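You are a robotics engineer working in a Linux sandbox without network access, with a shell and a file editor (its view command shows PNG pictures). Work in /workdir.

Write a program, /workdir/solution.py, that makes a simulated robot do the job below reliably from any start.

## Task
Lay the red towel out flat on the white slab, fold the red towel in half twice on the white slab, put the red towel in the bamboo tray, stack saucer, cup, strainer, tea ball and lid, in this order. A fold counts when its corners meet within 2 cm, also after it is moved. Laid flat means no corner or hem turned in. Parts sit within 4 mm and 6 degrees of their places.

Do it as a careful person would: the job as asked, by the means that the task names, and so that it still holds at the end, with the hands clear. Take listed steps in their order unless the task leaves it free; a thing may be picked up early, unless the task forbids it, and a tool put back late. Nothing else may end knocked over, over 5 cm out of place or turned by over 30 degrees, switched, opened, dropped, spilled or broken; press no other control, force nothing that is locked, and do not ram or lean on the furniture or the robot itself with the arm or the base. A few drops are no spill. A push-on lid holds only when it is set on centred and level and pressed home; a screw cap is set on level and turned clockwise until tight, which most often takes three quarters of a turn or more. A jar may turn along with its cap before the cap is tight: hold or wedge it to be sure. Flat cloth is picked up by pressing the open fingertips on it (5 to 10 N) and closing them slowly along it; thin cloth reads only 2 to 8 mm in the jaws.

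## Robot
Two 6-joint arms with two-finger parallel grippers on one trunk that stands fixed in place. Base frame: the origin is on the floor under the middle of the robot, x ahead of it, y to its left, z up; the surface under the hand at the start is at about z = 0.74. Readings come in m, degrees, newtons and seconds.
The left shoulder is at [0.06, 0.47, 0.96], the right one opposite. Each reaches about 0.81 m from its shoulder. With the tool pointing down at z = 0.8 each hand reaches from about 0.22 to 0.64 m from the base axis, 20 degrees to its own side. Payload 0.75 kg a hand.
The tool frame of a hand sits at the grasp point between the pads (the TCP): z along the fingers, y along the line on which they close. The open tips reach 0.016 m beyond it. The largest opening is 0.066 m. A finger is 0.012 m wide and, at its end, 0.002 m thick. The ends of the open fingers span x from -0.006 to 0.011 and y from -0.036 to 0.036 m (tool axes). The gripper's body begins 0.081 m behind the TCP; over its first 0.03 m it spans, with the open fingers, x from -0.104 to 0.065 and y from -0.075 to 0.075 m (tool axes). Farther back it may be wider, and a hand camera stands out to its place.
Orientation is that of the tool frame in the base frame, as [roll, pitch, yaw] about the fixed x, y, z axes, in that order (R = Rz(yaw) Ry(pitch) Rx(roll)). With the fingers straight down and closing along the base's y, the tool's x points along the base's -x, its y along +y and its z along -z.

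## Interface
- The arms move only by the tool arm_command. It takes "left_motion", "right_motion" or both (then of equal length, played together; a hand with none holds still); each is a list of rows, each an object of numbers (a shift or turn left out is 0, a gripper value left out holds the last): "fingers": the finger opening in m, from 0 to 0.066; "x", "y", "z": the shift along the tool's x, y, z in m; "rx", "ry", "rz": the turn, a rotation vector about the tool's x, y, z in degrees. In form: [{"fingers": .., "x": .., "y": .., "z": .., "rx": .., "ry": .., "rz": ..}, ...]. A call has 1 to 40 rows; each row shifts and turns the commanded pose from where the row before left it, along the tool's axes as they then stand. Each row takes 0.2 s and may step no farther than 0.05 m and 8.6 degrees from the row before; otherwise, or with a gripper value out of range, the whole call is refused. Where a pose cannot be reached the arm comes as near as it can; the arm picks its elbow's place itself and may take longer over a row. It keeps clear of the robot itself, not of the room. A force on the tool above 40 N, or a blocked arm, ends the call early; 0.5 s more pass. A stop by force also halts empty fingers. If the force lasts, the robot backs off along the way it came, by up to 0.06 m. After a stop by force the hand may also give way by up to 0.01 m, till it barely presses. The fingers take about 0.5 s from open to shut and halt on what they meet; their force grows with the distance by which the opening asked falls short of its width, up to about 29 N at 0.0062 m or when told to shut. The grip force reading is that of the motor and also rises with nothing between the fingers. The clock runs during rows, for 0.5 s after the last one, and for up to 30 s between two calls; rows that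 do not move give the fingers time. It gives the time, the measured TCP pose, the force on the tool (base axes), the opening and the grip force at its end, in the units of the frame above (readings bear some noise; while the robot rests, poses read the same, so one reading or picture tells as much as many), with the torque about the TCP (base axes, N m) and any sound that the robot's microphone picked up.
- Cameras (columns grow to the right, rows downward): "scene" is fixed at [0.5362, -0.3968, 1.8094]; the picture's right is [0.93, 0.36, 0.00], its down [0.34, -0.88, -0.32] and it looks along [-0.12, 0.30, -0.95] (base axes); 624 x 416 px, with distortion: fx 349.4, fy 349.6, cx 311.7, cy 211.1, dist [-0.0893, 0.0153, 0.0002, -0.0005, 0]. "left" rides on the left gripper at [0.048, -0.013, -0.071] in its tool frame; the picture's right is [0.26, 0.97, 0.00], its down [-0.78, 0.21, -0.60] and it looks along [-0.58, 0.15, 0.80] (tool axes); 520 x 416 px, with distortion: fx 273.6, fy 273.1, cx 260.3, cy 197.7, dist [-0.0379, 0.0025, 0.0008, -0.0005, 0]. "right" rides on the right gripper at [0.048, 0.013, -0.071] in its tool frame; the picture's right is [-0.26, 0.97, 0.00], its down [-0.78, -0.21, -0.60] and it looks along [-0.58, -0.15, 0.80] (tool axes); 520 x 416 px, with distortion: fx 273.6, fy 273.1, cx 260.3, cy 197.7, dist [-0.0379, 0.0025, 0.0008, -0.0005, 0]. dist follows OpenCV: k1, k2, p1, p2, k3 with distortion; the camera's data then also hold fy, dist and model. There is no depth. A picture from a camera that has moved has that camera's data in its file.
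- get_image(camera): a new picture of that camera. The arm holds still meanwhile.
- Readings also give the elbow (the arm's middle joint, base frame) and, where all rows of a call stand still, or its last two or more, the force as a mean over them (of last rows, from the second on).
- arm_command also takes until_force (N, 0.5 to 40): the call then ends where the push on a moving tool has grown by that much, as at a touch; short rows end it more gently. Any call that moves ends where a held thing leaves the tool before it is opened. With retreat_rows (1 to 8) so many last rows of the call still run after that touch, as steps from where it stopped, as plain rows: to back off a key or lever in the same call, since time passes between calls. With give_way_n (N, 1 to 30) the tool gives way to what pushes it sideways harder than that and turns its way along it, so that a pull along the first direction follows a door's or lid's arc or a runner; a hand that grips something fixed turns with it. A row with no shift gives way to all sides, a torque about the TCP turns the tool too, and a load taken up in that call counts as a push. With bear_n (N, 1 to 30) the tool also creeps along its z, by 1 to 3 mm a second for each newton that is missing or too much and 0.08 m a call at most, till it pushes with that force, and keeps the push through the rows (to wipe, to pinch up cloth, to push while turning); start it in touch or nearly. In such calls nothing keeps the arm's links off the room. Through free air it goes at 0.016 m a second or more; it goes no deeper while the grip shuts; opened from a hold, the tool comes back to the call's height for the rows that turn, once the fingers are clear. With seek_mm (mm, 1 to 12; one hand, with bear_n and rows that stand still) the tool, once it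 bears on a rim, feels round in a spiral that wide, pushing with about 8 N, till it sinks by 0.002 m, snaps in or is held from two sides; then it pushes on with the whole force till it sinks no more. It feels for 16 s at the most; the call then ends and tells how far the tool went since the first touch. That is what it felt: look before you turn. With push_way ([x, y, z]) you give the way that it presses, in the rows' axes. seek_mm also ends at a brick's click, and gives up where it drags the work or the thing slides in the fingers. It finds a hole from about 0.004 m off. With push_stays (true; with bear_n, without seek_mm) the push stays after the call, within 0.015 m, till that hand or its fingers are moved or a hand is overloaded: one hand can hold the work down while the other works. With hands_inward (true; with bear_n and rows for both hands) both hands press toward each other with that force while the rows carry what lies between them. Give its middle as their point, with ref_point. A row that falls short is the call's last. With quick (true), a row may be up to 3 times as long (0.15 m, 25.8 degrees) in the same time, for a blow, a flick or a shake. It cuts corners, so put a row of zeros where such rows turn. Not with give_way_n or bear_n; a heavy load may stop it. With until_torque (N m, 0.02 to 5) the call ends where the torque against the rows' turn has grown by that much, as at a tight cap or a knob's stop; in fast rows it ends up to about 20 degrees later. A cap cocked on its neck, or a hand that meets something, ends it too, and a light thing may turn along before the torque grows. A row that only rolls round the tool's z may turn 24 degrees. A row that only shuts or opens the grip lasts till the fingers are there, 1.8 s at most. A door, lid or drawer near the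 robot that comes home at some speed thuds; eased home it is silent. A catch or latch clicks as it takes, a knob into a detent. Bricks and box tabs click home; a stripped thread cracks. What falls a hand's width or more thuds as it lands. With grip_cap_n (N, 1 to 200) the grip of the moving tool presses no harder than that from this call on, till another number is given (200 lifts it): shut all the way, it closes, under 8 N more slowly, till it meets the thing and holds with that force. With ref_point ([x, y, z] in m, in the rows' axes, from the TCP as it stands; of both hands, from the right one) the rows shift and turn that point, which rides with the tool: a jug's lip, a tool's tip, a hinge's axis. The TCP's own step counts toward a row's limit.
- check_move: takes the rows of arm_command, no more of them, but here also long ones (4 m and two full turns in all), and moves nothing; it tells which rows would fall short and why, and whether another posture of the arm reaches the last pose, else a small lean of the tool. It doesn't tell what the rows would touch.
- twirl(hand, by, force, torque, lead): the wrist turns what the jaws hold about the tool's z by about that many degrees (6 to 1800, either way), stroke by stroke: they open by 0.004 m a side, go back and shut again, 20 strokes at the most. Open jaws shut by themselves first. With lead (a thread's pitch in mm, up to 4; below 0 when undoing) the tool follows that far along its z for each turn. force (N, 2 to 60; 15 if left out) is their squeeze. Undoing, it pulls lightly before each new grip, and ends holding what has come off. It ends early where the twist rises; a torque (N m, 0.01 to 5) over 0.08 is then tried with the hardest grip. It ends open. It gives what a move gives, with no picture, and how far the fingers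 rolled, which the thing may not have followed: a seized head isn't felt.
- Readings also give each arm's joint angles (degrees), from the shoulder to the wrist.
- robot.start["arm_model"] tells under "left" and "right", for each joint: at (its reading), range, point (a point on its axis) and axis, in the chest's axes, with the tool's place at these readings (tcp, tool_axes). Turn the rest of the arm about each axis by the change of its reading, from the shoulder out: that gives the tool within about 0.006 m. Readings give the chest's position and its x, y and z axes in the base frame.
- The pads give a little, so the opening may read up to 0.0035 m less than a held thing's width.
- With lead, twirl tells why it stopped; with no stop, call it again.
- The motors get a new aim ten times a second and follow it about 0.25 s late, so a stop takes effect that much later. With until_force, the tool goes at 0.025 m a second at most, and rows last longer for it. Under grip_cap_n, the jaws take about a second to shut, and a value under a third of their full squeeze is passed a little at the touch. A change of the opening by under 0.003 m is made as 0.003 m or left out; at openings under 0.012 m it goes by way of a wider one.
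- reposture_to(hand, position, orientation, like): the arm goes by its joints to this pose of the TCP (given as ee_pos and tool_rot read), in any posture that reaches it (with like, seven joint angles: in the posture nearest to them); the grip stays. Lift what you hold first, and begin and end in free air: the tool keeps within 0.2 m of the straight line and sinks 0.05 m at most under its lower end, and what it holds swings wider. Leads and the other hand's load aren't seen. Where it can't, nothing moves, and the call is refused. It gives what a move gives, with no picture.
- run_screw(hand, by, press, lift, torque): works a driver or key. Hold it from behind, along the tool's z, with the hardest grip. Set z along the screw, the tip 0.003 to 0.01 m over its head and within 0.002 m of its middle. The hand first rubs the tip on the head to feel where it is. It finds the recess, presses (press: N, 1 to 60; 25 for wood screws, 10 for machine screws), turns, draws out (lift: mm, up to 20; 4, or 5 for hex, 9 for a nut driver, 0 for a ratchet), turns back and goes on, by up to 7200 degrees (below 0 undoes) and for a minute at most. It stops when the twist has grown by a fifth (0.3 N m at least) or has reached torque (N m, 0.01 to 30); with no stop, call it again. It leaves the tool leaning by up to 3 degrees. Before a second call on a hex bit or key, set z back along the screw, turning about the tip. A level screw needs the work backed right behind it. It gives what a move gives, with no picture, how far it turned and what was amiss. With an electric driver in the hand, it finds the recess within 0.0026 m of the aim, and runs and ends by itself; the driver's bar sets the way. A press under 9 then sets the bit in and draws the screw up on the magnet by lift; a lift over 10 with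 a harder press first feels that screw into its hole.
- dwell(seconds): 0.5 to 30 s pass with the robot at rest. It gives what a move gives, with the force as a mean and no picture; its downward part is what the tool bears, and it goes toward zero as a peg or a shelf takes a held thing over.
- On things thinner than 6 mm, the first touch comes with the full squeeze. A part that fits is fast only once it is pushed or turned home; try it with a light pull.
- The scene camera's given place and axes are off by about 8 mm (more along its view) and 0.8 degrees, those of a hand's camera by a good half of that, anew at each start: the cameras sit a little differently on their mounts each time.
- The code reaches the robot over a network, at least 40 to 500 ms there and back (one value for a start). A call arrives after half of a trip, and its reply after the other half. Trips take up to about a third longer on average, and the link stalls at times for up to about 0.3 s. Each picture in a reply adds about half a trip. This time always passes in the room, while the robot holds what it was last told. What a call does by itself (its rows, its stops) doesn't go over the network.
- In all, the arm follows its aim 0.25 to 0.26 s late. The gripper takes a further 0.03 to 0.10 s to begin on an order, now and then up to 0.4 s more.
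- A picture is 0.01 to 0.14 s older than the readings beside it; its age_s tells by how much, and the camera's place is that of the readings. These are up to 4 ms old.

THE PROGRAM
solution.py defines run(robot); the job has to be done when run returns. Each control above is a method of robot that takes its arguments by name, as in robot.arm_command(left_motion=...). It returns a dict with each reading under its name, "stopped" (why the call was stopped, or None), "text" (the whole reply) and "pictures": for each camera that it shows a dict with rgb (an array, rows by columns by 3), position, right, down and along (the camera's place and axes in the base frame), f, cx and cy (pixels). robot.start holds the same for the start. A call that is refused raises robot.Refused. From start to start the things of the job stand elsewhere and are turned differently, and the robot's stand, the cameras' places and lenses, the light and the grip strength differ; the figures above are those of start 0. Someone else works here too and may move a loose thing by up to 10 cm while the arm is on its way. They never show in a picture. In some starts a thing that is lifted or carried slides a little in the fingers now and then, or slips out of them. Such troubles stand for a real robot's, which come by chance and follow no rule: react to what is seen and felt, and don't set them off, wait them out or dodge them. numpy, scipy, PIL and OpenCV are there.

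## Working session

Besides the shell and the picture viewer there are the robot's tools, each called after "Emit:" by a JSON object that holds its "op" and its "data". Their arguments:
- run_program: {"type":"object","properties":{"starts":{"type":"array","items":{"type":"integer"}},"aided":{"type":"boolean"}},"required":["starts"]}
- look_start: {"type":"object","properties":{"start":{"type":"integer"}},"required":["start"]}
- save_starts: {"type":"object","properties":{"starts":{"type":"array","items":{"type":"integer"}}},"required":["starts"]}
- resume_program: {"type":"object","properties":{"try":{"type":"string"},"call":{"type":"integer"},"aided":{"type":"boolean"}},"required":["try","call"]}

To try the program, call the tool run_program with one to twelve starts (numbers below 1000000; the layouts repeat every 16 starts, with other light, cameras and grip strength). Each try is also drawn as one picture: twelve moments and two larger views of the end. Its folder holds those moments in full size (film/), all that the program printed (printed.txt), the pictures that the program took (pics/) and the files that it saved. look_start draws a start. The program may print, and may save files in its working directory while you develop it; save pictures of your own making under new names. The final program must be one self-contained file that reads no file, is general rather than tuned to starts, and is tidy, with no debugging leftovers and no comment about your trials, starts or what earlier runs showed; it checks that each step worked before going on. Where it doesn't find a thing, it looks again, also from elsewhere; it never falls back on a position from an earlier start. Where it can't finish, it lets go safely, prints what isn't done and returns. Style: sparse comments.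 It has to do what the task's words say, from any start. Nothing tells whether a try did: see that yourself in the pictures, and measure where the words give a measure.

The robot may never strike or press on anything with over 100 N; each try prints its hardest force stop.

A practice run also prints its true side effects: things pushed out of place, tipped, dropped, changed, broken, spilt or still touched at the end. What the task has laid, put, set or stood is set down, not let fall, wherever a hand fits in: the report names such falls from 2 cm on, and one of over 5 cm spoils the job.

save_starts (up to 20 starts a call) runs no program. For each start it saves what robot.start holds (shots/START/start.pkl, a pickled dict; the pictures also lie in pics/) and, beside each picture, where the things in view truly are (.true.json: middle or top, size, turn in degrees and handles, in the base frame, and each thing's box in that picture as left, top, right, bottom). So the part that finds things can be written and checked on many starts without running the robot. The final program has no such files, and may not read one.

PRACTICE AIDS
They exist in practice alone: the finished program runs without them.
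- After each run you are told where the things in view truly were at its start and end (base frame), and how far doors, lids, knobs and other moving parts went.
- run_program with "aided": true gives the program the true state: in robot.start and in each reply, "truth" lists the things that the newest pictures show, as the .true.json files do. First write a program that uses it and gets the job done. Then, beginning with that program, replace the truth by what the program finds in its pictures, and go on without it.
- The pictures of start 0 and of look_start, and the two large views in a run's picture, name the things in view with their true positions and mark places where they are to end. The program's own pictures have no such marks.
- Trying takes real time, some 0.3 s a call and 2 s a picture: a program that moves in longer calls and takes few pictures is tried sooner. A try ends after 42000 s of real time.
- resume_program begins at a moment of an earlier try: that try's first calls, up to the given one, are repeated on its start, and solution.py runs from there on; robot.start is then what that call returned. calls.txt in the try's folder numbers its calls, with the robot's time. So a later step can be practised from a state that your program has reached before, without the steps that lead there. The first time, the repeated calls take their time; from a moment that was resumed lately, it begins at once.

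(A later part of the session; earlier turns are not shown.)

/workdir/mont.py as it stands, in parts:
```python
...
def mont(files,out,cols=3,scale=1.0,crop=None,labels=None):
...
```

View /workdir/v/m.png

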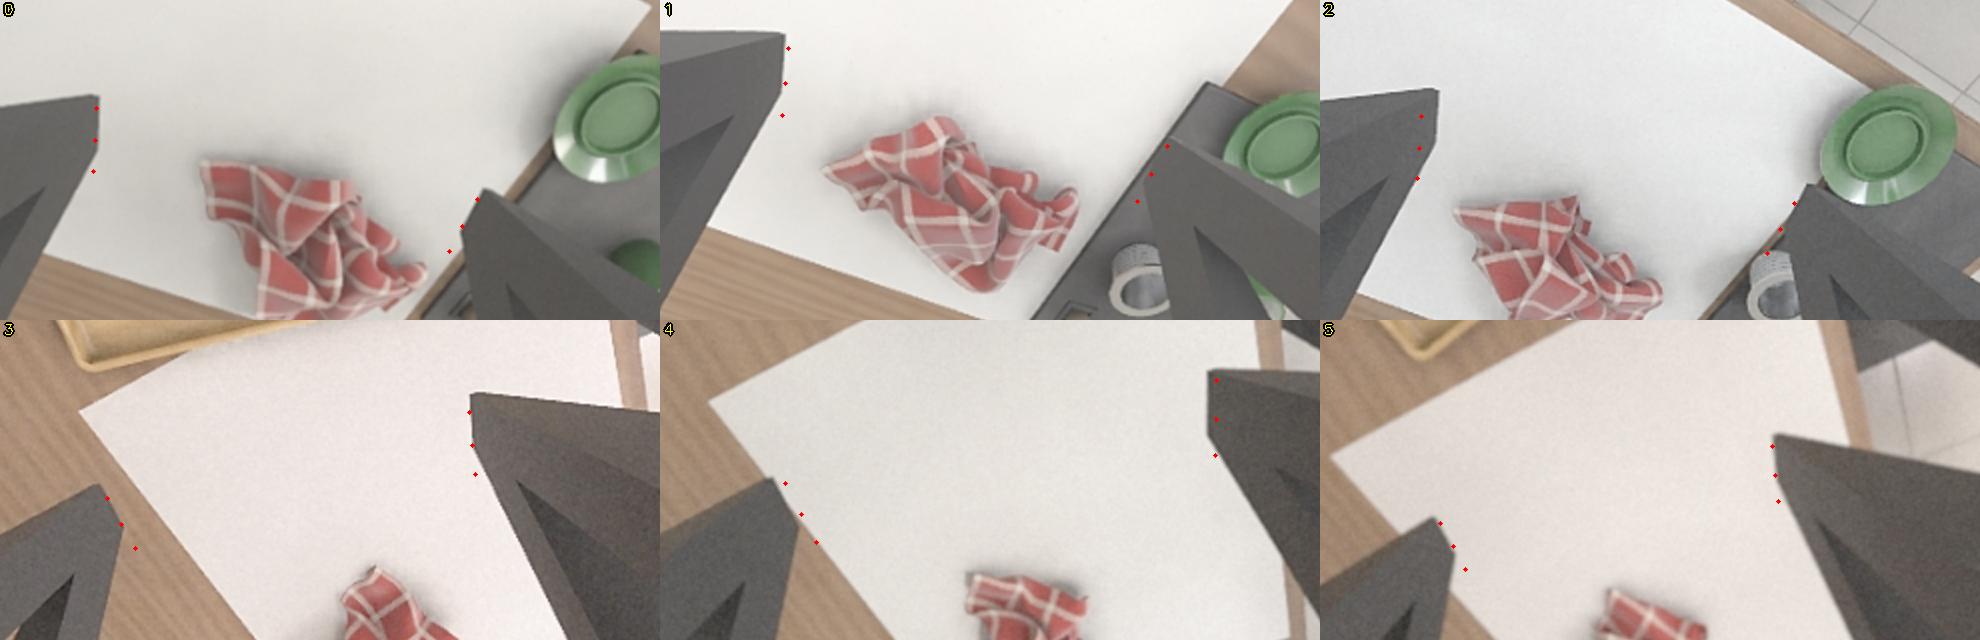

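```bash
cd /workdir
cat > src/base.py <<'EOF'
import numpy as np
import cv2
from scipy import ndimage, optimize
from scipy.spatial.transform import Rotation as Rot

TIP = np.array([0.003, 0.0, 0.016])     # middle of the fingertips, tool axes
UPPER, FORE, WRIST = np.array([0.0595, 0.0, 0.3]), 0.3, 0.2
LOW = np.radians([-170, -100, 24, -170, -100, -172])
HIGH = np.radians([170, 68, 174, 170, 123, 172])
OPEN = 0.066
UP = np.array([0.0, 0.0, 1.0])


class Trouble(Exception):
    pass


# ---------------------------------------------------------------- geometry

def unit(v):
    v = np.asarray(v, float)
    return v / max(np.linalg.norm(v), 1e-9)


def dist(a, b):
    return float(np.linalg.norm(np.asarray(a)[:2] - np.asarray(b)[:2]))


def heading(v):
    return np.degrees(np.arctan2(v[1], v[0]))


def direction(deg):
    return np.array([np.cos(np.radians(deg)), np.sin(np.radians(deg)), 0.0])


def wrap(angle, period=360.0):
    return (angle + period / 2) % period - period / 2


def at(p, z):
    return np.array([p[0], p[1], z], float)


def about_y(a):
    c, s = np.cos(a), np.sin(a)
    return np.array([[c, 0, s], [0, 1, 0], [-s, 0, c]])


def about_z(a):
    c, s = np.cos(a), np.sin(a)
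    return np.array([[c, -s, 0], [s, c, 0], [0, 0, 1]])


def turned(vector):
    return cv2.Rodrigues(np.array(vector, float))[0]


def turn_between(Ra, Rb):
    return Rot.from_matrix(Ra.T @ Rb).as_rotvec()


def tool(yaw, tilt=0.0, spin=0.0):
    """Fingers down, leaning by tilt toward the heading yaw and closing across it, then spun about their own axis."""
    return about_z(np.radians(yaw)) @ about_y(np.radians(180 - tilt)) @ about_z(np.radians(spin))


# ---------------------------------------------------------------- arms

class Hand:
    """Poses are those of the fingertips' middle; joint vectors are in radians, without the offsets the motors don't see."""

    def __init__(self, name, start):
        self.name, self.side = name, 1.0 if name == 'left' else -1.0
        self.shoulder = np.array(start['chest position'], float) + start['arm_model'][name]['point'][1]
        self.offset = np.zeros(6)
        self.lag = np.radians([[-0.2, -0.6, -0.6, -0.3, -0.3, -0.3], [0.2, 0.6, 0.6, 0.3, 0.3, 0.3]])
        self.read(start)
        self.order, self.aim, self.opening = self.q.copy(), self.q.copy(), self.gap

    def links(self, q):
        upper = about_z(q[0]) @ about_y(q[1])
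        fore = upper @ about_y(q[2])
        R = fore @ about_z(q[3]) @ about_y(q[4]) @ about_z(q[5])
        elbow = self.shoulder + upper @ UPPER
        wrist = elbow + FORE * fore[:, 2]
        return elbow, wrist, wrist + WRIST * R[:, 2], R

    def forward(self, q):
        _, _, tcp, R = self.links(q)
        return tcp + R @ TIP, R

    def inverse(self, tip, R, near):
        w = tip - R @ TIP - WRIST * R[:, 2] - self.shoulder
        upper, crook = np.linalg.norm(UPPER), np.arctan2(UPPER[0], UPPER[2])
        bend = np.arccos(np.clip((w @ w - upper ** 2 - FORE ** 2) / (2 * upper * FORE), -1, 1))
        rise = np.arctan2(np.hypot(w[0], w[1]), w[2]) - np.arctan2(FORE * np.sin(bend), upper + FORE * np.cos(bend))
        arm = [np.arctan2(w[1], w[0]), rise - crook, bend + crook]
        M = (about_z(arm[0]) @ about_y(arm[1] + arm[2])).T @ R
        a, b, c = np.arctan2(M[1, 2], M[0, 2]), np.arccos(np.clip(M[2, 2], -1, 1)), np.arctan2(M[2, 1], -M[2, 0])
        both = [near + wrap(np.array(arm + k) - near, 2 * np.pi) for k in ([a, b, c], [a + np.pi, -b, c + np.pi])]
        return min(both, key=lambda q: np.abs(q - near).sum())

    def read(self, reply):
        n, s = self.name, -self.side
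        j = reply[n + '_joint angles']
        R = Rot.from_euler('xyz', reply[n + '_tool_rot'], degrees=True).as_matrix()
        rough = np.radians([s * j[0], j[1], j[3], s * j[4], j[5], s * j[6]])
        fine = self.inverse(np.array(reply[n + '_ee_pos']) + R @ TIP, R, rough)
        self.q = fine if np.abs(fine - rough).max() < 0.01 else rough
        self.gap, self.force = reply[n + '_finger_gap'], np.array(reply[n + '_ft_force'], float)

    @property
    def pose(self):
        return self.forward(self.q + self.offset)

    @property
    def tip(self):
        return self.pose[0]

    @property
    def goal(self):
        return self.forward(self.aim + self.offset)

    def bearing(self, p):
        return heading(np.asarray(p)[:2] - self.shoulder[:2])

    def reaches(self, tip, R, spare=0.0):
        q = self.inverse(np.asarray(tip, float), R, np.array([0, 0, 1, 0, 1.0, 0]))
        return bool(np.all(q > LOW + np.radians(spare)) and np.all(q < HIGH - np.radians(spare)))

    def lean(self, tip, yaw=None, least=0.0):
        """The most upright tool that reaches tip with ease."""
        yaw = self.bearing(tip) if yaw is None else yaw
        tilt = next((t for t in np.arange(least, 85.0) if self.reaches(tip, tool(yaw, t), 4)), 85.0)
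        return tool(yaw, tilt)


class Rig:
    def __init__(self, robot):
        self.robot = robot
        self.left, self.right = Hand('left', robot.start), Hand('right', robot.start)
        self.hands = (self.left, self.right)
        self.last = robot.start

    def send(self, tracks, **options):
        """tracks: hand -> [(aim, order, opening)], one a row. True if all rows were played."""
        motions, before = {}, {h: (h.order, h.q) for h in tracks}
        for h, track in tracks.items():
            rows, (_, _, p, R) = [], h.links(h.order)
            for h.aim, h.order, opening in track:
                _, _, p2, R2 = h.links(h.order)
                row = dict(zip(('x', 'y', 'z', 'rx', 'ry', 'rz'),
                               map(float, (*(R.T @ (p2 - p)), *np.degrees(turn_between(R, R2))))))
                if opening is not None:
                    row['fingers'] = h.opening = float(np.clip(opening, 0, OPEN))
                rows.append(row)
                p, R = p2, R2
            motions[h.name + '_motion'] = rows
        self.last = self.robot.arm_command(**motions, **options)
        for h in self.hands:
            h.read(self.last)
        short = any(word in self.last['text'] for word in ('out of reach', 'short by'))
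        if not (self.last['stopped'] or short):
            return True
        for h, track in tracks.items():
            line = [before[h][0]] + [row[1] for row in track]
            line = np.concatenate([np.linspace(a, b, 10) for a, b in zip(line, line[1:])])
            h.order = h.q.copy() if short else min(line, key=lambda q: np.linalg.norm(h.forward(q)[0] - h.forward(h.q)[0]))
            h.aim = h.q.copy()
        return False

    def picture(self, camera):
        self.seen = self.robot.get_image(camera=camera)
        return self.seen['pictures'][camera]

    def go(self, goals, step=0.035, turn=7.0, rest=0, **options):
        """goals: hand -> (tip, rotation, opening) or a list of such; None keeps a value. The hands move together."""
        goals = {h: g if isinstance(g, list) else [g] for h, g in goals.items()}
        tracks = {h: [] for h in goals}
        now = {h: h.goal for h in goals}
        for k in range(len(next(iter(goals.values())))):
            legs, n = {}, 1
            for h, g in goals.items():
                tip, R, opening = (tuple(g[k]) + (None, None))[:3]
                tip, R = now[h][0] if tip is None else np.asarray(tip, float), now[h][1] if R is None else R
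                legs[h] = (*now[h], tip, turn_between(now[h][1], R), opening)
                n = max(n, np.linalg.norm(tip - now[h][0]) / step, np.degrees(np.linalg.norm(legs[h][3])) / turn)
                now[h] = (tip, R)
            n = int(np.ceil(n - 1e-6))
            for h, (a, Ra, b, w, opening) in legs.items():
                for i in range(1, n + 1):
                    near = (tracks[h][-1][0] if tracks[h] else h.aim) + h.offset
                    q = np.clip(h.inverse(a + (b - a) * i / n, Ra @ turned(w * i / n), near), LOW, HIGH) - h.offset
                    tracks[h].append((q, q, opening))
        for first in range(0, len(tracks[h]) + rest, 40):
            if not self.send({h: (t + [t[-1]] * rest)[first:first + 40] for h, t in tracks.items()}, **options):
                return False
        return True
EOF
cat > src/dev.py <<'EOF'

import pickle
np.set_printoptions(precision=4, suppress=True, linewidth=200)
LOG, MOVES = [], []
def truth(rig, name='red towel', reply=None):
    for t in (reply or rig.last).get('truth') or []:
        if t['name'] == name: return t
_picture = Rig.picture
def picture(self, cam, tag=''):
    pic = _picture(self, cam)
    LOG.append(dict(tag=tag, cam=cam, pic=pic, truth=self.seen.get('truth'), q={h.name: h.q.copy() for h in self.hands}, gap={h.name: h.gap for h in self.hands}, off={h.name: h.offset.copy() for h in self.hands}, clock=self.last['clock'], call=len(MOVES)))
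    return pic
Rig.picture = picture
_send = Rig.send
def send(self, tracks, **o):
    ok = _send(self, tracks, **o)
    MOVES.append({h.name: dict(aim=h.aim.copy(), order=h.order.copy(), q=h.q.copy(), F=h.force.copy(), gap=h.gap, moved=h in tracks, tip=h.tip) for h in self.hands} | dict(ok=ok, stopped=self.last['stopped'], clock=self.last['clock'], text=self.last['text'], n=len(next(iter(tracks.values()))), o=o))
    if not ok and not o.get('until_force'): print('!! call not played', self.last['clock'], self.last['stopped'], [l for l in self.last['text'].split('\n') if 'short' in l])
    return ok
Rig.send = send
def state(rig, tag, h=None):
    s = '%-8s t=%.0f ' % (tag, rig.last['clock'])
    for k in ([h] if h else rig.hands):
        s += '%s %s gap %.4f F %s | ' % (k.name[0], k.tip, k.gap, k.force)
    print(s)
def towel(rig, tag, show=True):
    rig.picture('scene', tag)
    t = truth(rig, reply=rig.seen)
    if t and show: print('  towel', tag, t['own_corners'], t['lies_open'], t['top_z'], {k: v for k, v in t.items() if k not in ('name', 'centre', 'corners', 'own_corners', 'lies_open', 'top_z', 'box')} or '')
    return t
def save(**extra):
    pickle.dump(dict(pics=LOG, moves=MOVES, **extra), open('log.pkl', 'wb'))
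EOF
cat > src/e4.py <<'EOF'

VIEWS = [(0.26, 0.22, 1.08, -20, 0), (0.52, 0.24, 1.02, -125, 0), (0.33, 0.17, 0.93, -45, 0), (0.36, 0.30, 1.03, -50, -18), (0.42, 0.15, 1.0, -80, 25), (0.27, 0.20, 1.0, 15, 0)]
def run(robot):
    rig = Rig(robot); L, R = rig.hands
    rig.go({h: ([0.28, 0.5 * h.side, 1.05], tool(0)) for h in rig.hands})
    rig.picture('scene')
    for x, y, z, yaw, tilt in VIEWS:
        rig.go({h: ([x, y * h.side, z], tool(yaw * h.side, tilt)) for h in rig.hands}, rest=1)
        for h in rig.hands: rig.picture(h.name)
    for g in (0.066, 0.04, 0.015):
        rig.go({h: ([0.30, 0.13 * h.side, 0.88], tool(-45 * h.side), g) for h in rig.hands}, rest=2)
        for h in rig.hands: rig.picture(h.name, 'gap')
    rig.go({h: ([0.42, 0.2 * h.side, 0.92], tool(-40 * h.side), 0.03) for h in rig.hands}, rest=2)
    base = {h: h.order.copy() for h in rig.hands}
    for d in (2, 1.5, 1, 0.5, 0, -0.5, -1, -1.5, -2, -2, 0, 0.5, 1, 1, -3, 3, 3):
        rig.send({h: [(base[h] + np.radians(d) * np.array([1, 1, -1, 1, 1, 1]),) * 2 + (None,)] if abs(d) < 3 and d != 2 and d != 0 else
                  [(q, q, None) for q in np.linspace(h.order, base[h] + np.radians(d) * np.array([1, 1, -1, 1, 1, 1]), 5)[1:]] for h in rig.hands})
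    save(start=robot.start, base={h.name: b for h, b in base.items()})
EOF
cat src/base.py src/dev.py src/e4.py > solution.py
```

```text
(no output)
```

Emit:
{"op": "run_program", "data": {"starts": [4,9,18,27,28,31]}}

```text
start 4: the program ran to its end; ended at 49 s after 47 calls; force stops 0; side effects: none; picture: runs/006_start4/film.png
truly, at the start (base frame, m): red towel middle [0.569, 0.129, 0.764], its own corners [[0.626, 0.22, 0.741], [0.52, 0.125, 0.741], [0.514, 0.022, 0.741], [0.688, 0.154, 0.741]], 22% lying open; white slab top [0.448, 0.03, 0.74], turned -90.0 degrees; towel tray top [0.437, -0.258, 0.746], turned -76.0 degrees; green saucer middle [0.302, 0.361, 0.757], turned 94.0 degrees; green tea cup middle [0.408, 0.405, 0.783], turned -88.0 degrees; tea strainer middle [0.439, 0.311, 0.771], turned -88.0 degrees; pressed tea ball middle [0.526, 0.315, 0.762], turned -89.0 degrees; green cup lid middle [0.678, 0.369, 0.756], turned -109.0 degrees; tea board middle [0.412, 0.358, 0.747], turned -88.0 degrees; bamboo tray middle [0.437, -0.258, 0.751], turned -76.0 degrees
truly, at the end (base frame, m): red towel middle [0.569, 0.129, 0.764], its own corners [[0.626, 0.22, 0.741], [0.52, 0.125, 0.741], [0.514, 0.022, 0.741], [0.688, 0.154, 0.741]], 22% lying open; white slab top [0.448, 0.03, 0.74], turned -90.0 degrees; towel tray top [0.437, -0.258, 0.746], turned -76.0 degrees; green saucer middle [0.302, 0.361, 0.757], turned 94.0 degrees; green tea cup middle [0.408, 0.405, 0.783], turned -88.0 degrees; tea strainer middle [0.439, 0.311, 0.771], turned -88.0 degrees; pressed tea ball middle [0.526, 0.315, 0.762], turned -89.0 degrees; green cup lid middle [0.678, 0.369, 0.756], turned -109.0 degrees; bamboo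 tray middle [0.437, -0.258, 0.751], turned -76.0 degrees; tea board middle [0.412, 0.358, 0.747], turned -88.0 degrees

start 9: the program ran to its end; ended at 48 s after 47 calls; force stops 0; side effects: none; picture: runs/006_start9/film.png
truly, at the start (base frame, m): red towel middle [0.563, 0.052, 0.76], its own corners [[0.603, 0.163, 0.741], [0.512, 0.047, 0.741], [0.54, -0.07, 0.741], [0.663, 0.089, 0.741]], 22% lying open; white slab top [0.448, -0.02, 0.74], turned -90.0 degrees; towel tray top [0.435, -0.298, 0.746], turned -84.0 degrees; green saucer middle [0.303, 0.278, 0.757], turned -137.0 degrees; green tea cup middle [0.668, 0.216, 0.773], turned -141.0 degrees; tea strainer middle [0.464, 0.261, 0.771], turned 169.0 degrees; pressed tea ball middle [0.53, 0.27, 0.762], turned -87.0 degrees; green cup lid middle [0.551, 0.357, 0.766], turned -88.0 degrees; bamboo tray middle [0.435, -0.298, 0.751], turned -84.0 degrees
truly, at the end (base frame, m): red towel middle [0.563, 0.052, 0.76], its own corners [[0.603, 0.163, 0.741], [0.512, 0.047, 0.741], [0.54, -0.07, 0.741], [0.663, 0.089, 0.741]], 22% lying open; white slab top [0.448, -0.02, 0.74], turned -90.0 degrees; towel tray top [0.435, -0.298, 0.746], turned -84.0 degrees; green saucer middle [0.303, 0.278, 0.757], turned -137.0 degrees; green tea cup middle [0.668, 0.216, 0.773], turned -141.0 degrees; tea strainer middle [0.464, 0.261, 0.771], turned 169.0 degrees; pressed tea ball middle [0.53, 0.27, 0.762], turned -87.0 degrees; green cup lid middle [0.551, 0.357, 0.766], turned -88.0 degrees; tea board middle [0.415, 0.309, 0.747], turned -86.0 degrees; bamboo tray middle [0.435, -0.298, 0.751], turned -84.0 degrees

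start 18: the program ran to its end; ended at 52 s after 47 calls; force stops 0; side effects: none; picture: runs/006_start18/film.png
truly, at the start (base frame, m): red towel middle [0.595, 0.174, 0.762], its own corners [[0.614, 0.284, 0.742], [0.545, 0.157, 0.741], [0.584, 0.044, 0.741], [0.68, 0.236, 0.741]], 23% lying open; white slab top [0.448, 0.03, 0.74], turned -90.0 degrees; towel tray top [0.466, -0.365, 0.746], turned -78.0 degrees; green saucer middle [0.314, 0.348, 0.757], turned -168.0 degrees; green tea cup middle [0.676, 0.348, 0.773], turned 108.0 degrees; tea strainer middle [0.435, 0.305, 0.771], turned 163.0 degrees; pressed tea ball middle [0.535, 0.327, 0.762], turned -91.0 degrees; green cup lid middle [0.483, 0.446, 0.766], turned 3.0 degrees; tea board middle [0.423, 0.375, 0.747], turned -90.0 degrees
truly, at the end (base frame, m): red towel middle [0.595, 0.174, 0.762], its own corners [[0.614, 0.284, 0.742], [0.545, 0.157, 0.741], [0.584, 0.044, 0.741], [0.68, 0.236, 0.741]], 23% lying open; white slab top [0.448, 0.03, 0.74], turned -90.0 degrees; towel tray top [0.466, -0.365, 0.746], turned -78.0 degrees; green saucer middle [0.314, 0.348, 0.757], turned -168.0 degrees; green tea cup middle [0.676, 0.348, 0.773], turned 108.0 degrees; tea strainer middle [0.435, 0.305, 0.771], turned 163.0 degrees; pressed tea ball middle [0.535, 0.327, 0.762], turned -91.0 degrees; green cup lid middle [0.483, 0.446, 0.766], turned 3.0 degrees; tea board middle [0.423, 0.375, 0.747], turned -90.0 degrees; bamboo tray middle [0.466, -0.365, 0.751], turned -78.0 degrees

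start 27: the program ran to its end; ended at 51 s after 47 calls; force stops 0; side effects: none; picture: runs/006_start27/film.png
truly, at the start (base frame, m): red towel middle [0.598, 0.093, 0.761], its own corners [[0.636, 0.204, 0.742], [0.543, 0.086, 0.741], [0.574, -0.04, 0.741], [0.655, 0.157, 0.741]], 24% lying open; white slab top [0.498, 0.03, 0.74], turned -90.0 degrees; towel tray top [0.462, -0.335, 0.746], turned -120.0 degrees; green saucer middle [0.381, 0.341, 0.757], turned -93.0 degrees; green tea cup middle [0.542, 0.432, 0.783], turned -154.0 degrees; tea strainer middle [0.497, 0.316, 0.771], turned -93.0 degrees; pressed tea ball middle [0.584, 0.312, 0.762], turned -94.0 degrees; green cup lid middle [0.676, 0.446, 0.756], turned -137.0 degrees; bamboo tray middle [0.462, -0.335, 0.751], turned -120.0 degrees
truly, at the end (base frame, m): red towel middle [0.598, 0.093, 0.761], its own corners [[0.636, 0.204, 0.742], [0.543, 0.086, 0.741], [0.574, -0.04, 0.741], [0.655, 0.157, 0.741]], 24% lying open; white slab top [0.498, 0.03, 0.74], turned -90.0 degrees; towel tray top [0.462, -0.335, 0.746], turned -120.0 degrees; green saucer middle [0.381, 0.341, 0.757], turned -93.0 degrees; green tea cup middle [0.542, 0.432, 0.783], turned -154.0 degrees; tea strainer middle [0.497, 0.316, 0.771], turned -93.0 degrees; pressed tea ball middle [0.584, 0.312, 0.762], turned -94.0 degrees; green cup lid middle [0.676, 0.446, 0.756], turned -137.0 degrees; tea board middle [0.474, 0.365, 0.747], turned -93.0 degrees; bamboo tray middle [0.462, -0.335, 0.751], turned -120.0 degrees

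start 28: the program ran to its end; ended at 57 s after 47 calls; force stops 0; side effects: none; picture: runs/006_start28/film.png
truly, at the start (base frame, m): red towel middle [0.618, 0.201, 0.761], its own corners [[0.659, 0.314, 0.742], [0.565, 0.208, 0.742], [0.622, 0.094, 0.741], [0.7, 0.2, 0.741]], 23% lying open; white slab top [0.448, 0.08, 0.74], turned -90.0 degrees; towel tray top [0.447, -0.323, 0.746], turned -94.0 degrees; green saucer middle [0.302, 0.358, 0.757], turned 30.0 degrees; green tea cup middle [0.543, 0.446, 0.783], turned 84.0 degrees; tea strainer middle [0.41, 0.458, 0.771], turned 114.0 degrees; pressed tea ball middle [0.546, 0.358, 0.762], turned -81.0 degrees; green cup lid middle [0.697, 0.316, 0.756], turned -29.0 degrees; tea board middle [0.427, 0.386, 0.747], turned -80.0 degrees; bamboo tray middle [0.447, -0.323, 0.751], turned -94.0 degrees
truly, at the end (base frame, m): red towel middle [0.618, 0.201, 0.761], its own corners [[0.659, 0.314, 0.742], [0.565, 0.208, 0.742], [0.622, 0.094, 0.741], [0.7, 0.2, 0.741]], 23% lying open; white slab top [0.448, 0.08, 0.74], turned -90.0 degrees; towel tray top [0.447, -0.323, 0.746], turned -94.0 degrees; green saucer middle [0.302, 0.358, 0.757], turned 30.0 degrees; green tea cup middle [0.543, 0.446, 0.783], turned 84.0 degrees; tea strainer middle [0.41, 0.458, 0.771], turned 114.0 degrees; pressed tea ball middle [0.546, 0.358, 0.762], turned -81.0 degrees; green cup lid middle [0.697, 0.316, 0.756], turned -29.0 degrees; tea board middle [0.427, 0.386, 0.747], turned -80.0 degrees; bamboo tray middle [0.447, -0.323, 0.751], turned -94.0 degrees

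start 31: the program ran to its end; ended at 65 s after 47 calls; force stops 0; side effects: none; picture: runs/006_start31/film.png
truly, at the start (base frame, m): red towel middle [0.603, 0.144, 0.762], its own corners [[0.613, 0.263, 0.742], [0.553, 0.135, 0.741], [0.634, 0.024, 0.741], [0.643, 0.227, 0.741]], 22% lying open; white slab top [0.498, 0.03, 0.74], turned -90.0 degrees; towel tray top [0.483, -0.364, 0.746], turned -106.0 degrees; green saucer middle [0.391, 0.292, 0.757], turned 84.0 degrees; green tea cup middle [0.355, 0.416, 0.783], turned -65.0 degrees; tea strainer middle [0.501, 0.321, 0.771], turned -92.0 degrees; pressed tea ball middle [0.588, 0.318, 0.762], turned -94.0 degrees; green cup lid middle [0.616, 0.409, 0.766], turned 90.0 degrees; tea board middle [0.478, 0.37, 0.747], turned -92.0 degrees
truly, at the end (base frame, m): red towel middle [0.603, 0.144, 0.762], its own corners [[0.613, 0.263, 0.742], [0.553, 0.135, 0.741], [0.634, 0.024, 0.741], [0.643, 0.227, 0.741]], 22% lying open; white slab top [0.498, 0.03, 0.74], turned -90.0 degrees; towel tray top [0.483, -0.364, 0.746], turned -106.0 degrees; green saucer middle [0.391, 0.292, 0.757], turned 84.0 degrees; green tea cup middle [0.355, 0.416, 0.783], turned -65.0 degrees; tea strainer middle [0.501, 0.321, 0.771], turned -92.0 degrees; pressed tea ball middle [0.588, 0.318, 0.762], turned -94.0 degrees; green cup lid middle [0.616, 0.409, 0.766], turned 90.0 degrees; tea board middle [0.478, 0.37, 0.747], turned -92.0 degrees; bamboo tray middle [0.483, -0.364, 0.751], turned -106.0 degrees
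```

```bash
cd /workdir; python3 - <<'EOF'
import pickle,numpy as np
np.set_printoptions(precision=2,suppress=True,linewidth=200)
for s in (4,27):
    D=pickle.load(open(f'runs/006_start{s}/log.pkl','rb'))
    for m in D['moves'][-18:]:
        print(s,'%.1f'%np.degrees(m['left']['order']-D['base']['left'])[0],*[np.degrees(m[h]['q']-m[h]['order'])*[1,1,-1,1,1,1] for h in ('left','right')],m['left']['F'])
EOF
```

```text
4 0.0 [ 0.02  0.01  0.1   0.11  0.18 -0.31] [-0.11 -0.59 -0.72  0.32 -0.32  0.  ] [-5.4  5.2 -1.5]
4 2.0 [-0.08 -0.31 -0.27 -0.27 -0.1  -0.2 ] [-0.29 -0.56 -0.54  0.13 -0.33 -0.52] [-6.5  4.6 -1.3]
4 1.5 [0.19 0.23 0.31 0.12 0.45 0.1 ] [-0.06 -0.18 -0.26  0.63 -0.01 -0.29] [-3.9  2.2 -1.5]
4 1.0 [ 0.08  0.74  0.18  0.27 -0.05  0.15] [ 0.04  0.34  0.12  0.51  0.03 -0.15] [ 6.5 -4.4 -1. ]
4 0.5 [0.22 1.24 0.65 0.13 0.47 0.06] [ 0.07  0.86  0.26  0.69  0.15 -0.04] [ 7.8 -6.6  0.4]
4 0.0 [0.1  1.47 0.8  0.28 0.62 0.12] [0.14 0.93 0.19 0.58 0.09 0.18] [ 6.2 -4.3 -1.5]
4 -0.5 [0.09 1.15 0.51 0.21 0.27 0.17] [0.02 0.97 0.2  0.79 0.15 0.14] [ 7.3 -5.7  0.7]
4 -1.0 [ 0.1   1.41  0.9   0.39  0.81 -0.13] [-0.07  0.93  0.19  0.9   0.25 -0.24] [ 8.8 -5.3 -1.5]
4 -1.5 [0.23 1.47 1.   0.14 0.87 0.22] [ 0.08  1.08  0.36  0.6   0.31 -0.05] [ 8.5 -6.2  0. ]
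4 -2.0 [0.05 1.15 0.42 0.2  0.2  0.1 ] [-0.02  1.09  0.43  0.84  0.33  0.03] [ 7.7 -6.5  0.7]
4 -2.0 [0.06 1.15 0.4  0.1  0.18 0.14] [-0.02  1.09  0.43  0.84  0.33  0.03] [ 6.1 -5.1 -0.4]
4 0.0 [-0.11 -0.07  0.07 -0.1   0.24 -0.18] [-0.18 -0.45 -0.53  0.01 -0.18  0.12] [-6.7  4.8 -2.5]
4 0.5 [-0.1  -0.26 -0.2  -0.17 -0.16 -0.29] [-0.17 -0.55 -0.66  0.22 -0.48 -0.07] [-5.7  4.6 -1.6]
4 1.0 [-0.18 -0.23 -0.09 -0.01 -0.12 -0.24] [-0.26 -0.61 -0.83  0.33 -0.58 -0.22] [-7.1  5.5 -1.6]
4 1.0 [-0.16 -0.12  0.06 -0.    0.01 -0.01] [-0.19 -0.48 -0.67  0.32 -0.35 -0.14] [-6.7  5.1 -2. ]
4 -3.0 [0.09 1.34 0.76 0.49 0.51 0.18] [-0.13  0.94  0.08  0.93  0.   -0.17] [ 7.5 -5.8 -0.3]
4 3.0 [ 0.02 -0.13  0.02 -0.27  0.08  0.01] [-0.14 -0.73 -1.    0.1  -0.67 -0.27] [-7.4  4.5 -1.1]
4 3.0 [-0.   -0.04  0.16 -0.15  0.31 -0.02] [-0.13 -0.67 -0.87  0.1  -0.6  -0.25] [-7.2  5.8 -0.3]
27 0.0 [-0.14  0.22 -1.3   1.1  -0.47 -0.65] [ 0.12 -0.59 -0.86  0.23 -0.66  0.26] [-6.6  4.3 -1.2]
27 2.0 [-0.01  0.22 -1.04  0.76 -0.38 -0.49] [-0.21 -0.69 -0.67  0.05 -0.54 -0.11] [-8.5  5.5 -1.9]
27 1.5 [ 0.11  0.77 -0.56  1.25  0.07 -0.26] [-0.09 -0.06 -0.09  0.64  0.01  0.08] [ 1.5 -1.2 -0.1]
27 1.0 [ 0.16  1.27 -0.11  1.29  0.16 -0.02] [-0.12  0.46  0.23  0.51  0.03 -0.3 ] [ 5.9 -4.4  0.8]
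27 0.5 [ 0.23  1.75 -0.08  1.23  0.18 -0.22] [-0.09  0.86  0.3   0.59  0.09 -0.08] [ 9.7 -5.7  0.6]
27 0.0 [ 0.19  1.74 -0.31  1.26 -0.11 -0.26] [-0.02  0.72 -0.02  0.69  0.09  0.1 ] [ 6.4 -5.3 -0.8]
27 -0.5 [ 0.39  1.76 -0.15  1.2   0.05  0.09] [ 0.02  0.79  0.13  0.58  0.14 -0.2 ] [ 9.4 -7.3 -0.5]
27 -1.0 [ 0.23  1.69 -0.15  1.14  0.16 -0.31] [ 0.04  0.73 -0.05  0.5  -0.11 -0.01] [ 9.6 -6.7  0.7]
27 -1.5 [ 0.32  1.54 -0.25  1.2   0.12  0.01] [0.06 0.93 0.33 0.62 0.14 0.22] [ 8.9 -5.7 -0.3]
27 -2.0 [ 0.14  1.88  0.06  1.16  0.09 -0.11] [-0.09  1.07  0.61  0.65  0.41 -0.29] [ 9.1 -6.7 -0.2]
27 -2.0 [ 0.09  1.73 -0.18  1.16 -0.21 -0.45] [-0.08  1.07  0.61  0.54  0.4  -0.25] [ 8.7 -5.6 -0.7]
27 0.0 [-0.21  0.67 -0.59  0.89 -0.1  -0.55] [-0.14 -0.73 -0.67  0.13 -0.33 -0.47] [-8.1  5.8 -1.9]
27 0.5 [ 0.04  0.65 -0.57  0.64 -0.18 -0.46] [-0.23 -0.69 -0.63  0.01 -0.31 -0.17] [-8.1  5.5 -0.8]
27 1.0 [-0.13  0.57 -0.72  0.81 -0.41 -0.4 ] [-0.18 -0.82 -0.68 -0.09 -0.33 -0.32] [-7.7  5.6 -1.9]
27 1.0 [-0.11  0.58 -0.72  0.81 -0.42 -0.38] [-0.19 -0.81 -0.66 -0.09 -0.32 -0.32] [-8.8  5.  -2.3]
27 -3.0 [ 0.06  1.86 -0.27  1.32 -0.13 -0.19] [-0.14  0.92  0.38  0.52  0.37 -0.26] [ 8.3 -6.9  0.3]
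27 3.0 [ 0.11  0.22 -1.04  0.77 -0.33 -0.45] [-0.18 -0.97 -1.21  0.   -0.85 -0.19] [-9.   6.  -0.7]
27 3.0 [ 0.12  0.29 -0.89  0.78 -0.15 -0.44] [-0.22 -0.95 -1.2   0.1  -0.84 -0.25] [-8.4  5.6 -2.5]
```

```bash
cd /workdir; cat > src/cam.py <<'EOF'


# ---------------------------------------------------------------- cameras

class View:
    """A picture with the place and axes that its camera really had."""

    def __init__(self, picture):
        self.rgb = picture['rgb']
        self.K = np.array([[picture['f'], 0, picture['cx']], [0, picture.get('fy', picture['f']), picture['cy']], [0, 0, 1.0]])
        self.lens = np.array(picture.get('dist', np.zeros(5)), float)
        u, _, v = np.linalg.svd(np.array([picture['right'], picture['down'], picture['along']], float).T)
        self.p, self.R = np.array(picture['position'], float), u @ v
        self.f = self.K[0, 0]

    def pixels(self, points):
        c = (np.asarray(points, float) - self.p) @ self.R
        depth = np.where(c[..., 2] > 1e-3, c[..., 2], np.nan)
        x, y = c[..., 0] / depth, c[..., 1] / depth
        k1, k2, p1, p2, k3 = self.lens
        r = x * x + y * y
        r = np.where(r < 2.5, r, np.nan)
        s = 1 + r * (k1 + r * (k2 + r * k3))
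        u, v = x * s + 2 * p1 * x * y + p2 * (r + 2 * x * x), y * s + p1 * (r + 2 * y * y) + 2 * p2 * x * y
        return np.nan_to_num(np.stack([u * self.K[0, 0] + self.K[0, 2], v * self.K[1, 1] + self.K[1, 2]], -1), nan=-1e4)

    def sights(self, pixels):
        """Lines of sight in the camera's own axes."""
        pixels = np.asarray(pixels, float).reshape(-1, 1, 2)
        if not len(pixels):
            return np.zeros((0, 3))
        stop = (cv2.TERM_CRITERIA_COUNT, 20, 0)
        flat = cv2.undistortPointsIter(pixels, self.K, self.lens, None, None, stop).reshape(-1, 2)
        return np.c_[flat, np.ones(len(flat))]

    def on_plane(self, pixels, z):
        rays = self.sights(pixels) @ self.R.T
        return self.p + rays * ((z - self.p[2]) / np.minimum(rays[:, 2], -1e-3))[:, None]

    def within(self, pixels, margin=2):
        h, w = self.rgb.shape[:2]
        return np.all((pixels >= margin) & (pixels <= np.array([w, h]) - 1 - margin), -1)


def sample(image, pixels):
    pixels = np.asarray(pixels, float)
    if image.ndim == 3:
        return np.stack([sample(image[..., k], pixels) for k in range(image.shape[2])], -1)
    return ndimage.map_coordinates(image, [pixels[..., 1], pixels[..., 0]], order=1, mode='nearest')


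def edge_points(image, least):
    """Sub-pixel edge points of a smooth one-channel image, with normals toward the brighter side."""
    gx, gy = cv2.Sobel(image, cv2.CV_32F, 1, 0) / 8, cv2.Sobel(image, cv2.CV_32F, 0, 1) / 8
    size = np.hypot(gx, gy)
    ys, xs = np.nonzero(size[4:-4, 4:-4] > least)
    ys, xs = ys + 4, xs + 4
    points, mid = np.c_[xs, ys].astype(float), size[ys, xs]
    normals = np.c_[gx[ys, xs], gy[ys, xs]] / mid[:, None]
    back, front = sample(size, points - normals), sample(size, points + normals)
    crest = (mid >= back) & (mid > front)
    shift = 0.5 * (back - front) / np.minimum(back - 2 * mid + front, -1e-6)
    return (points + shift[:, None] * normals)[crest], normals[crest]


def slab_edges(view):
    """Points where white borders on wood, and the normals toward the white."""
    rgb = cv2.GaussianBlur(view.rgb.astype(np.float32), (0, 0), 1.0) + 1
    points, normals = edge_points(np.ascontiguousarray(rgb[..., 2]), 7)
    white, wood = sample(rgb, points + 3.5 * normals), sample(rgb, points - 3.5 * normals)
    r, g, b = (wood / white).T
    keep = (white[:, 2] > 100) & (white[:, 0] < 1.3 * white[:, 2]) & (wood[:, 0] > 55)
    keep &= (r > 1.3 * b) & (r < 2.6 * b) & (r > 1.15 * g) & (r < 1.7 * g) & (g > 1.1 * b)
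    return points[keep], normals[keep]


def rectangle(centre, yaw, size, z):
    """Corners, counter-clockwise from the near right one."""
    signs = np.array([[-1, -1], [1, -1], [1, 1], [-1, 1]]) * np.asarray(size) / 2
    return at(centre, z) + np.c_[signs, np.zeros(4)] @ about_z(yaw).T


def find_slab(view, z):
    """Rough centre and yaw of the slab: its edge points vote for them."""
    points, normals = slab_edges(view)
    spots = view.on_plane(points, z)[:, :2]
    along = view.on_plane(points + normals[:, ::-1] * [1, -1], z)[:, :2] - spots
    inward = view.on_plane(points + normals, z)[:, :2] - spots
    across = along[:, ::-1] * [1, -1] / np.linalg.norm(along, axis=1)[:, None]
    across *= np.sign(np.sum(across * inward, 1))[:, None]
    grid = np.stack(np.meshgrid(np.arange(0.2, 0.8, 0.008), np.arange(-0.4, 0.4, 0.008)), -1).reshape(-1, 2)
    best = (0, None, 0)
    for yaw in np.radians(np.arange(-20, 21, 2)):
        axes, votes = about_z(yaw)[:2, :2], np.zeros(len(grid))
        local, facing, centres = spots @ axes, across @ axes, grid @ axes
        for k in (0, 1):
            for sign in (-1, 1):
                own = local[facing[:, k] * -sign > 0.95][::2]
                near = np.abs(own[:, k] - centres[:, k, None] - sign * SLAB[k] / 2) < 0.008
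                near &= np.abs(own[:, 1 - k] - centres[:, 1 - k, None]) < SLAB[1 - k] / 2
                votes += np.sqrt(near.sum(1))
        if votes.max() > best[0]:
            best = (votes.max(), grid[votes.argmax()], yaw)
    return best[1:] if best[0] > 10 else None


def off_line(p, R, sights, a, b):
    """Angle by which each sight misses the line from a to b, and the line's normal in the picture."""
    normal = R.T @ np.cross(b - p, a - p)
    normal /= np.hypot(normal[0], normal[1])
    return sights @ normal, normal[:2]
EOF
cat > an5.py <<'EOF'
import pickle,numpy as np,sys,time
SLAB=(0.4,0.5)
exec(open('src/base.py').read()+open('src/cam.py').read())
np.set_printoptions(precision=1,suppress=True,linewidth=200)
def calib(D):
    hands={n:Hand(n,D['start']) for n in ('left','right')}
    scene=View(D['pics'][0]['pic']);c,yaw=find_slab(scene,0.74)
    shots=[]
    for d in D['pics']:
        if d['tag']=='gap': continue
        v=View(d['pic']);P,N=slab_edges(v);s=dict(v=v,U=v.sights(P),N=N,cam=d['cam'])
        if d['cam']!='scene':
            h=hands[d['cam']];s['q']=d['q'][d['cam']];_,_,tcp,R=h.links(s['q']);s['m']=(R.T@(v.p-tcp),R.T@v.R)
        shots.append(s)
    arm=np.r_[0.015,0.01,0.01,0.03,0.02,0.06,[0.008]*3,[0.007]*3,0.5]
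    sig=np.r_[0.03,0.03,0.03,0.01,0.001,0.001,[0.01]*3,[0.015]*3,0.5,arm,arm]
    def pose(x,s):
        if s['cam']=='scene': return s['v'].p+x[6:9],turned(x[9:12])@s['v'].R,x[12]
        y=x[13:26] if s['cam']=='left' else x[26:]
        _,_,tcp,R=hands[s['cam']].links(s['q']+y[:6])
        return tcp+R@(s['m'][0]+y[6:9]),R@turned(y[9:12])@s['m'][1],y[12]
    def rect(x): return rectangle(c+x[:2],yaw+x[2],SLAB+x[4:6],0.74+x[3])
    z=np.zeros(len(sig))
    for gate,w in [(40,8),(15,3),(5,1),(2,0.5),(1.2,0.4)]:
        x=z*sig;C=rect(x);sets=[]
        for s in shots:
            p,R,b=pose(x,s);rays=s['U']@R.T;X=p+rays*((C[0,2]-p[2])/np.minimum(rays[:,2],-1e-3))[:,None]
            for k in range(4):
                a,b2=C[k],C[(k+1)%4];r,n=off_line(p,R,s['U'],a,b2);t=(X-a)@(b2-a)/((b2-a)@(b2-a))
                i=np.nonzero((np.abs(r)*s['v'].f<gate)&(s['N']@n>0.95)&(t>0)&(t<1))[0]
                if len(i)>=8: sets.append((s,k,s['U'][i[np.linspace(0,len(i)-1,min(len(i),30)).astype(int)]]))
        def f(z):
            x=z*sig;C=rect(x);P={id(s):pose(x,s) for s in shots}
            r=np.concatenate([off_line(*P[id(s)][:2],U,C[k],C[(k+1)%4])[0]*s['v'].f-P[id(s)][2] for s,k,U in sets])/w
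            return np.r_[np.sign(r)*np.sqrt(np.log1p(r*r)),z]
        z=optimize.least_squares(f,z,max_nfev=12).x
    x=z*sig;r=f(z)[:-len(z)]*w
    print('slab',(c+x[:2])*1000,np.degrees(yaw+x[2]).round(2),(x[3:6]*1000),'scene',x[6:9]*1000,np.degrees(x[9:12]),x[12].round(2),'rms',r.std().round(2),len(sets))
    out={}
    for n,y in (('left',x[13:26]),('right',x[26:])):
        print('   ',n,np.degrees(y[:6]),y[6:9]*1000,np.degrees(y[9:12]),y[12].round(2))
        s=[s for s in shots if s['cam']==n][0];out[n]=(s['m'][0]+y[6:9],turned(y[9:12])@s['m'][1],s['m'])
    return out
if __name__=='__main__':
    res={}
    for s in (4,9,18,27,28,31):
        D=pickle.load(open(f'runs/006_start{s}/log.pkl','rb'));t=time.time();res[s]=calib(D);print(time.time()-t)
    pickle.dump(res,open('v/mounts.pkl','wb'))
EOF
python3 an5.py; python3 - <<'EOF'
import pickle,numpy as np,sys
sys.path.insert(0,'/workdir')
from mont import mont
ims=[]
for s in (4,27):
    D=pickle.load(open(f'/workdir/runs/006_start{s}/log.pkl','rb'))
    for h in ('left','right'):
        P=[d['pic']['rgb'] for d in D['pics'] if d['cam']==h]
        ims+=[np.max(P[:7],0)[:,:,::-1],P[6][:,:,::-1],P[7][:,:,::-1],P[8][:,:,::-1]]
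mont(ims,'/workdir/v/m.png',4,0.7)
EOF
```

```text
slab [445.8  30.8] 0.1 [ 2.8 -1.5 -1.8] scene [-14.2   3.   -4.1] [0.7 0.9 0.5] -0.43 rms 0.12 42
    left [ 0.6 -0.1  0.1 -1.3  0.9 -0.7] [ 2.  -6.4 -2.9] [-0. -0.  0.] -0.03
    right [-0.6 -0.  -0.5  2.2  1.   1.7] [ 1.2 -3.1  7.4] [-0.3 -0.3 -0. ] -0.14
2.518842935562134
slab [448.5 -14.6] 0.65 [-0.6  0.   1.1] scene [-1.9 14.8 21.3] [ 0.4 -1.  -0.8] 0.09 rms 0.16 42
    left [-0.   0.8 -0.6  2.5  1.9  2.3] [ 0.4 -9.1  8.3] [-0.7 -0.4  0.1] -0.38
    right [ 1.   0.2 -0.2 -1.1 -1.2  0.9] [3.5 1.1 2.7] [-0.   0.3  0. ] -0.15
2.9542131423950195
slab [444.6  28.1] -0.28 [-1.5  1.   1.4] scene [-1.6 -4.5  1.7] [ 0.2  0.3 -0.5] 0.01 rms 0.15 45
    left [-1.3  0.3 -0.2  2.7  0.3 -3.1] [-1.5 -1.8 -1.7] [-0.3  0.2 -0. ] 0.2
    right [ 0.   0.1  0.1 -1.   1.3  3.3] [ 4.9  2.  -1.5] [0.  0.2 0.1] -0.2
2.4060921669006348
slab [497.9  27.9] -0.6 [ 1.6 -1.2 -1.8] scene [ 5.8 -0.1 -3.8] [ 0.1  0.5 -0.6] -0.06 rms 0.15 45
    left [-1.1  0.3 -0.4  2.  -0.9 -1.5] [ 3.4  4.3 -9.5] [ 0.1  0.2 -0.1] -0.24
    right [-1.8 -0.3 -0.1  3.7  1.8  0.9] [-2.2 -0.9  6.5] [-0.3  0.3 -0. ] -0.34
2.1215569972991943
slab [452.8  84.5] 0.62 [ 0.5 -0.2 -0.1] scene [ 3.4 -0.2 -1.2] [-0.5 -0.3  0.3] -0.12 rms 0.11 41
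    left [ 0.3  0.1  0.1  1.2 -0.4  1. ] [-2.6  0.7  1.7] [-0.2 -0.4  0. ] -0.01
    right [ 1.4  0.6 -0.5 -2.4 -2.7  0.6] [-3.4 -1.2 -4.1] [ 0.3 -0.1  0. ] -0.36
1.8909218311309814
slab [498.6  29.9] 0.11 [ 2.  -0.6 -1.6] scene [-1.9 -1.5 -3.7] [ 0.  -0.4  0.4] -0.02 rms 0.15 45
    left [ 0.7 -0.3  0.  -1.8  0.2  3.8] [-7.9  5.5  3.3] [ 0.1 -0.4  0. ] -0.23
    right [-0.4 -0.6  0.8  1.4 -1.1 -0.4] [ 0.   1.7 -0. ] [ 0.3 -0.1 -0. ] -0.18
2.516873598098755
```

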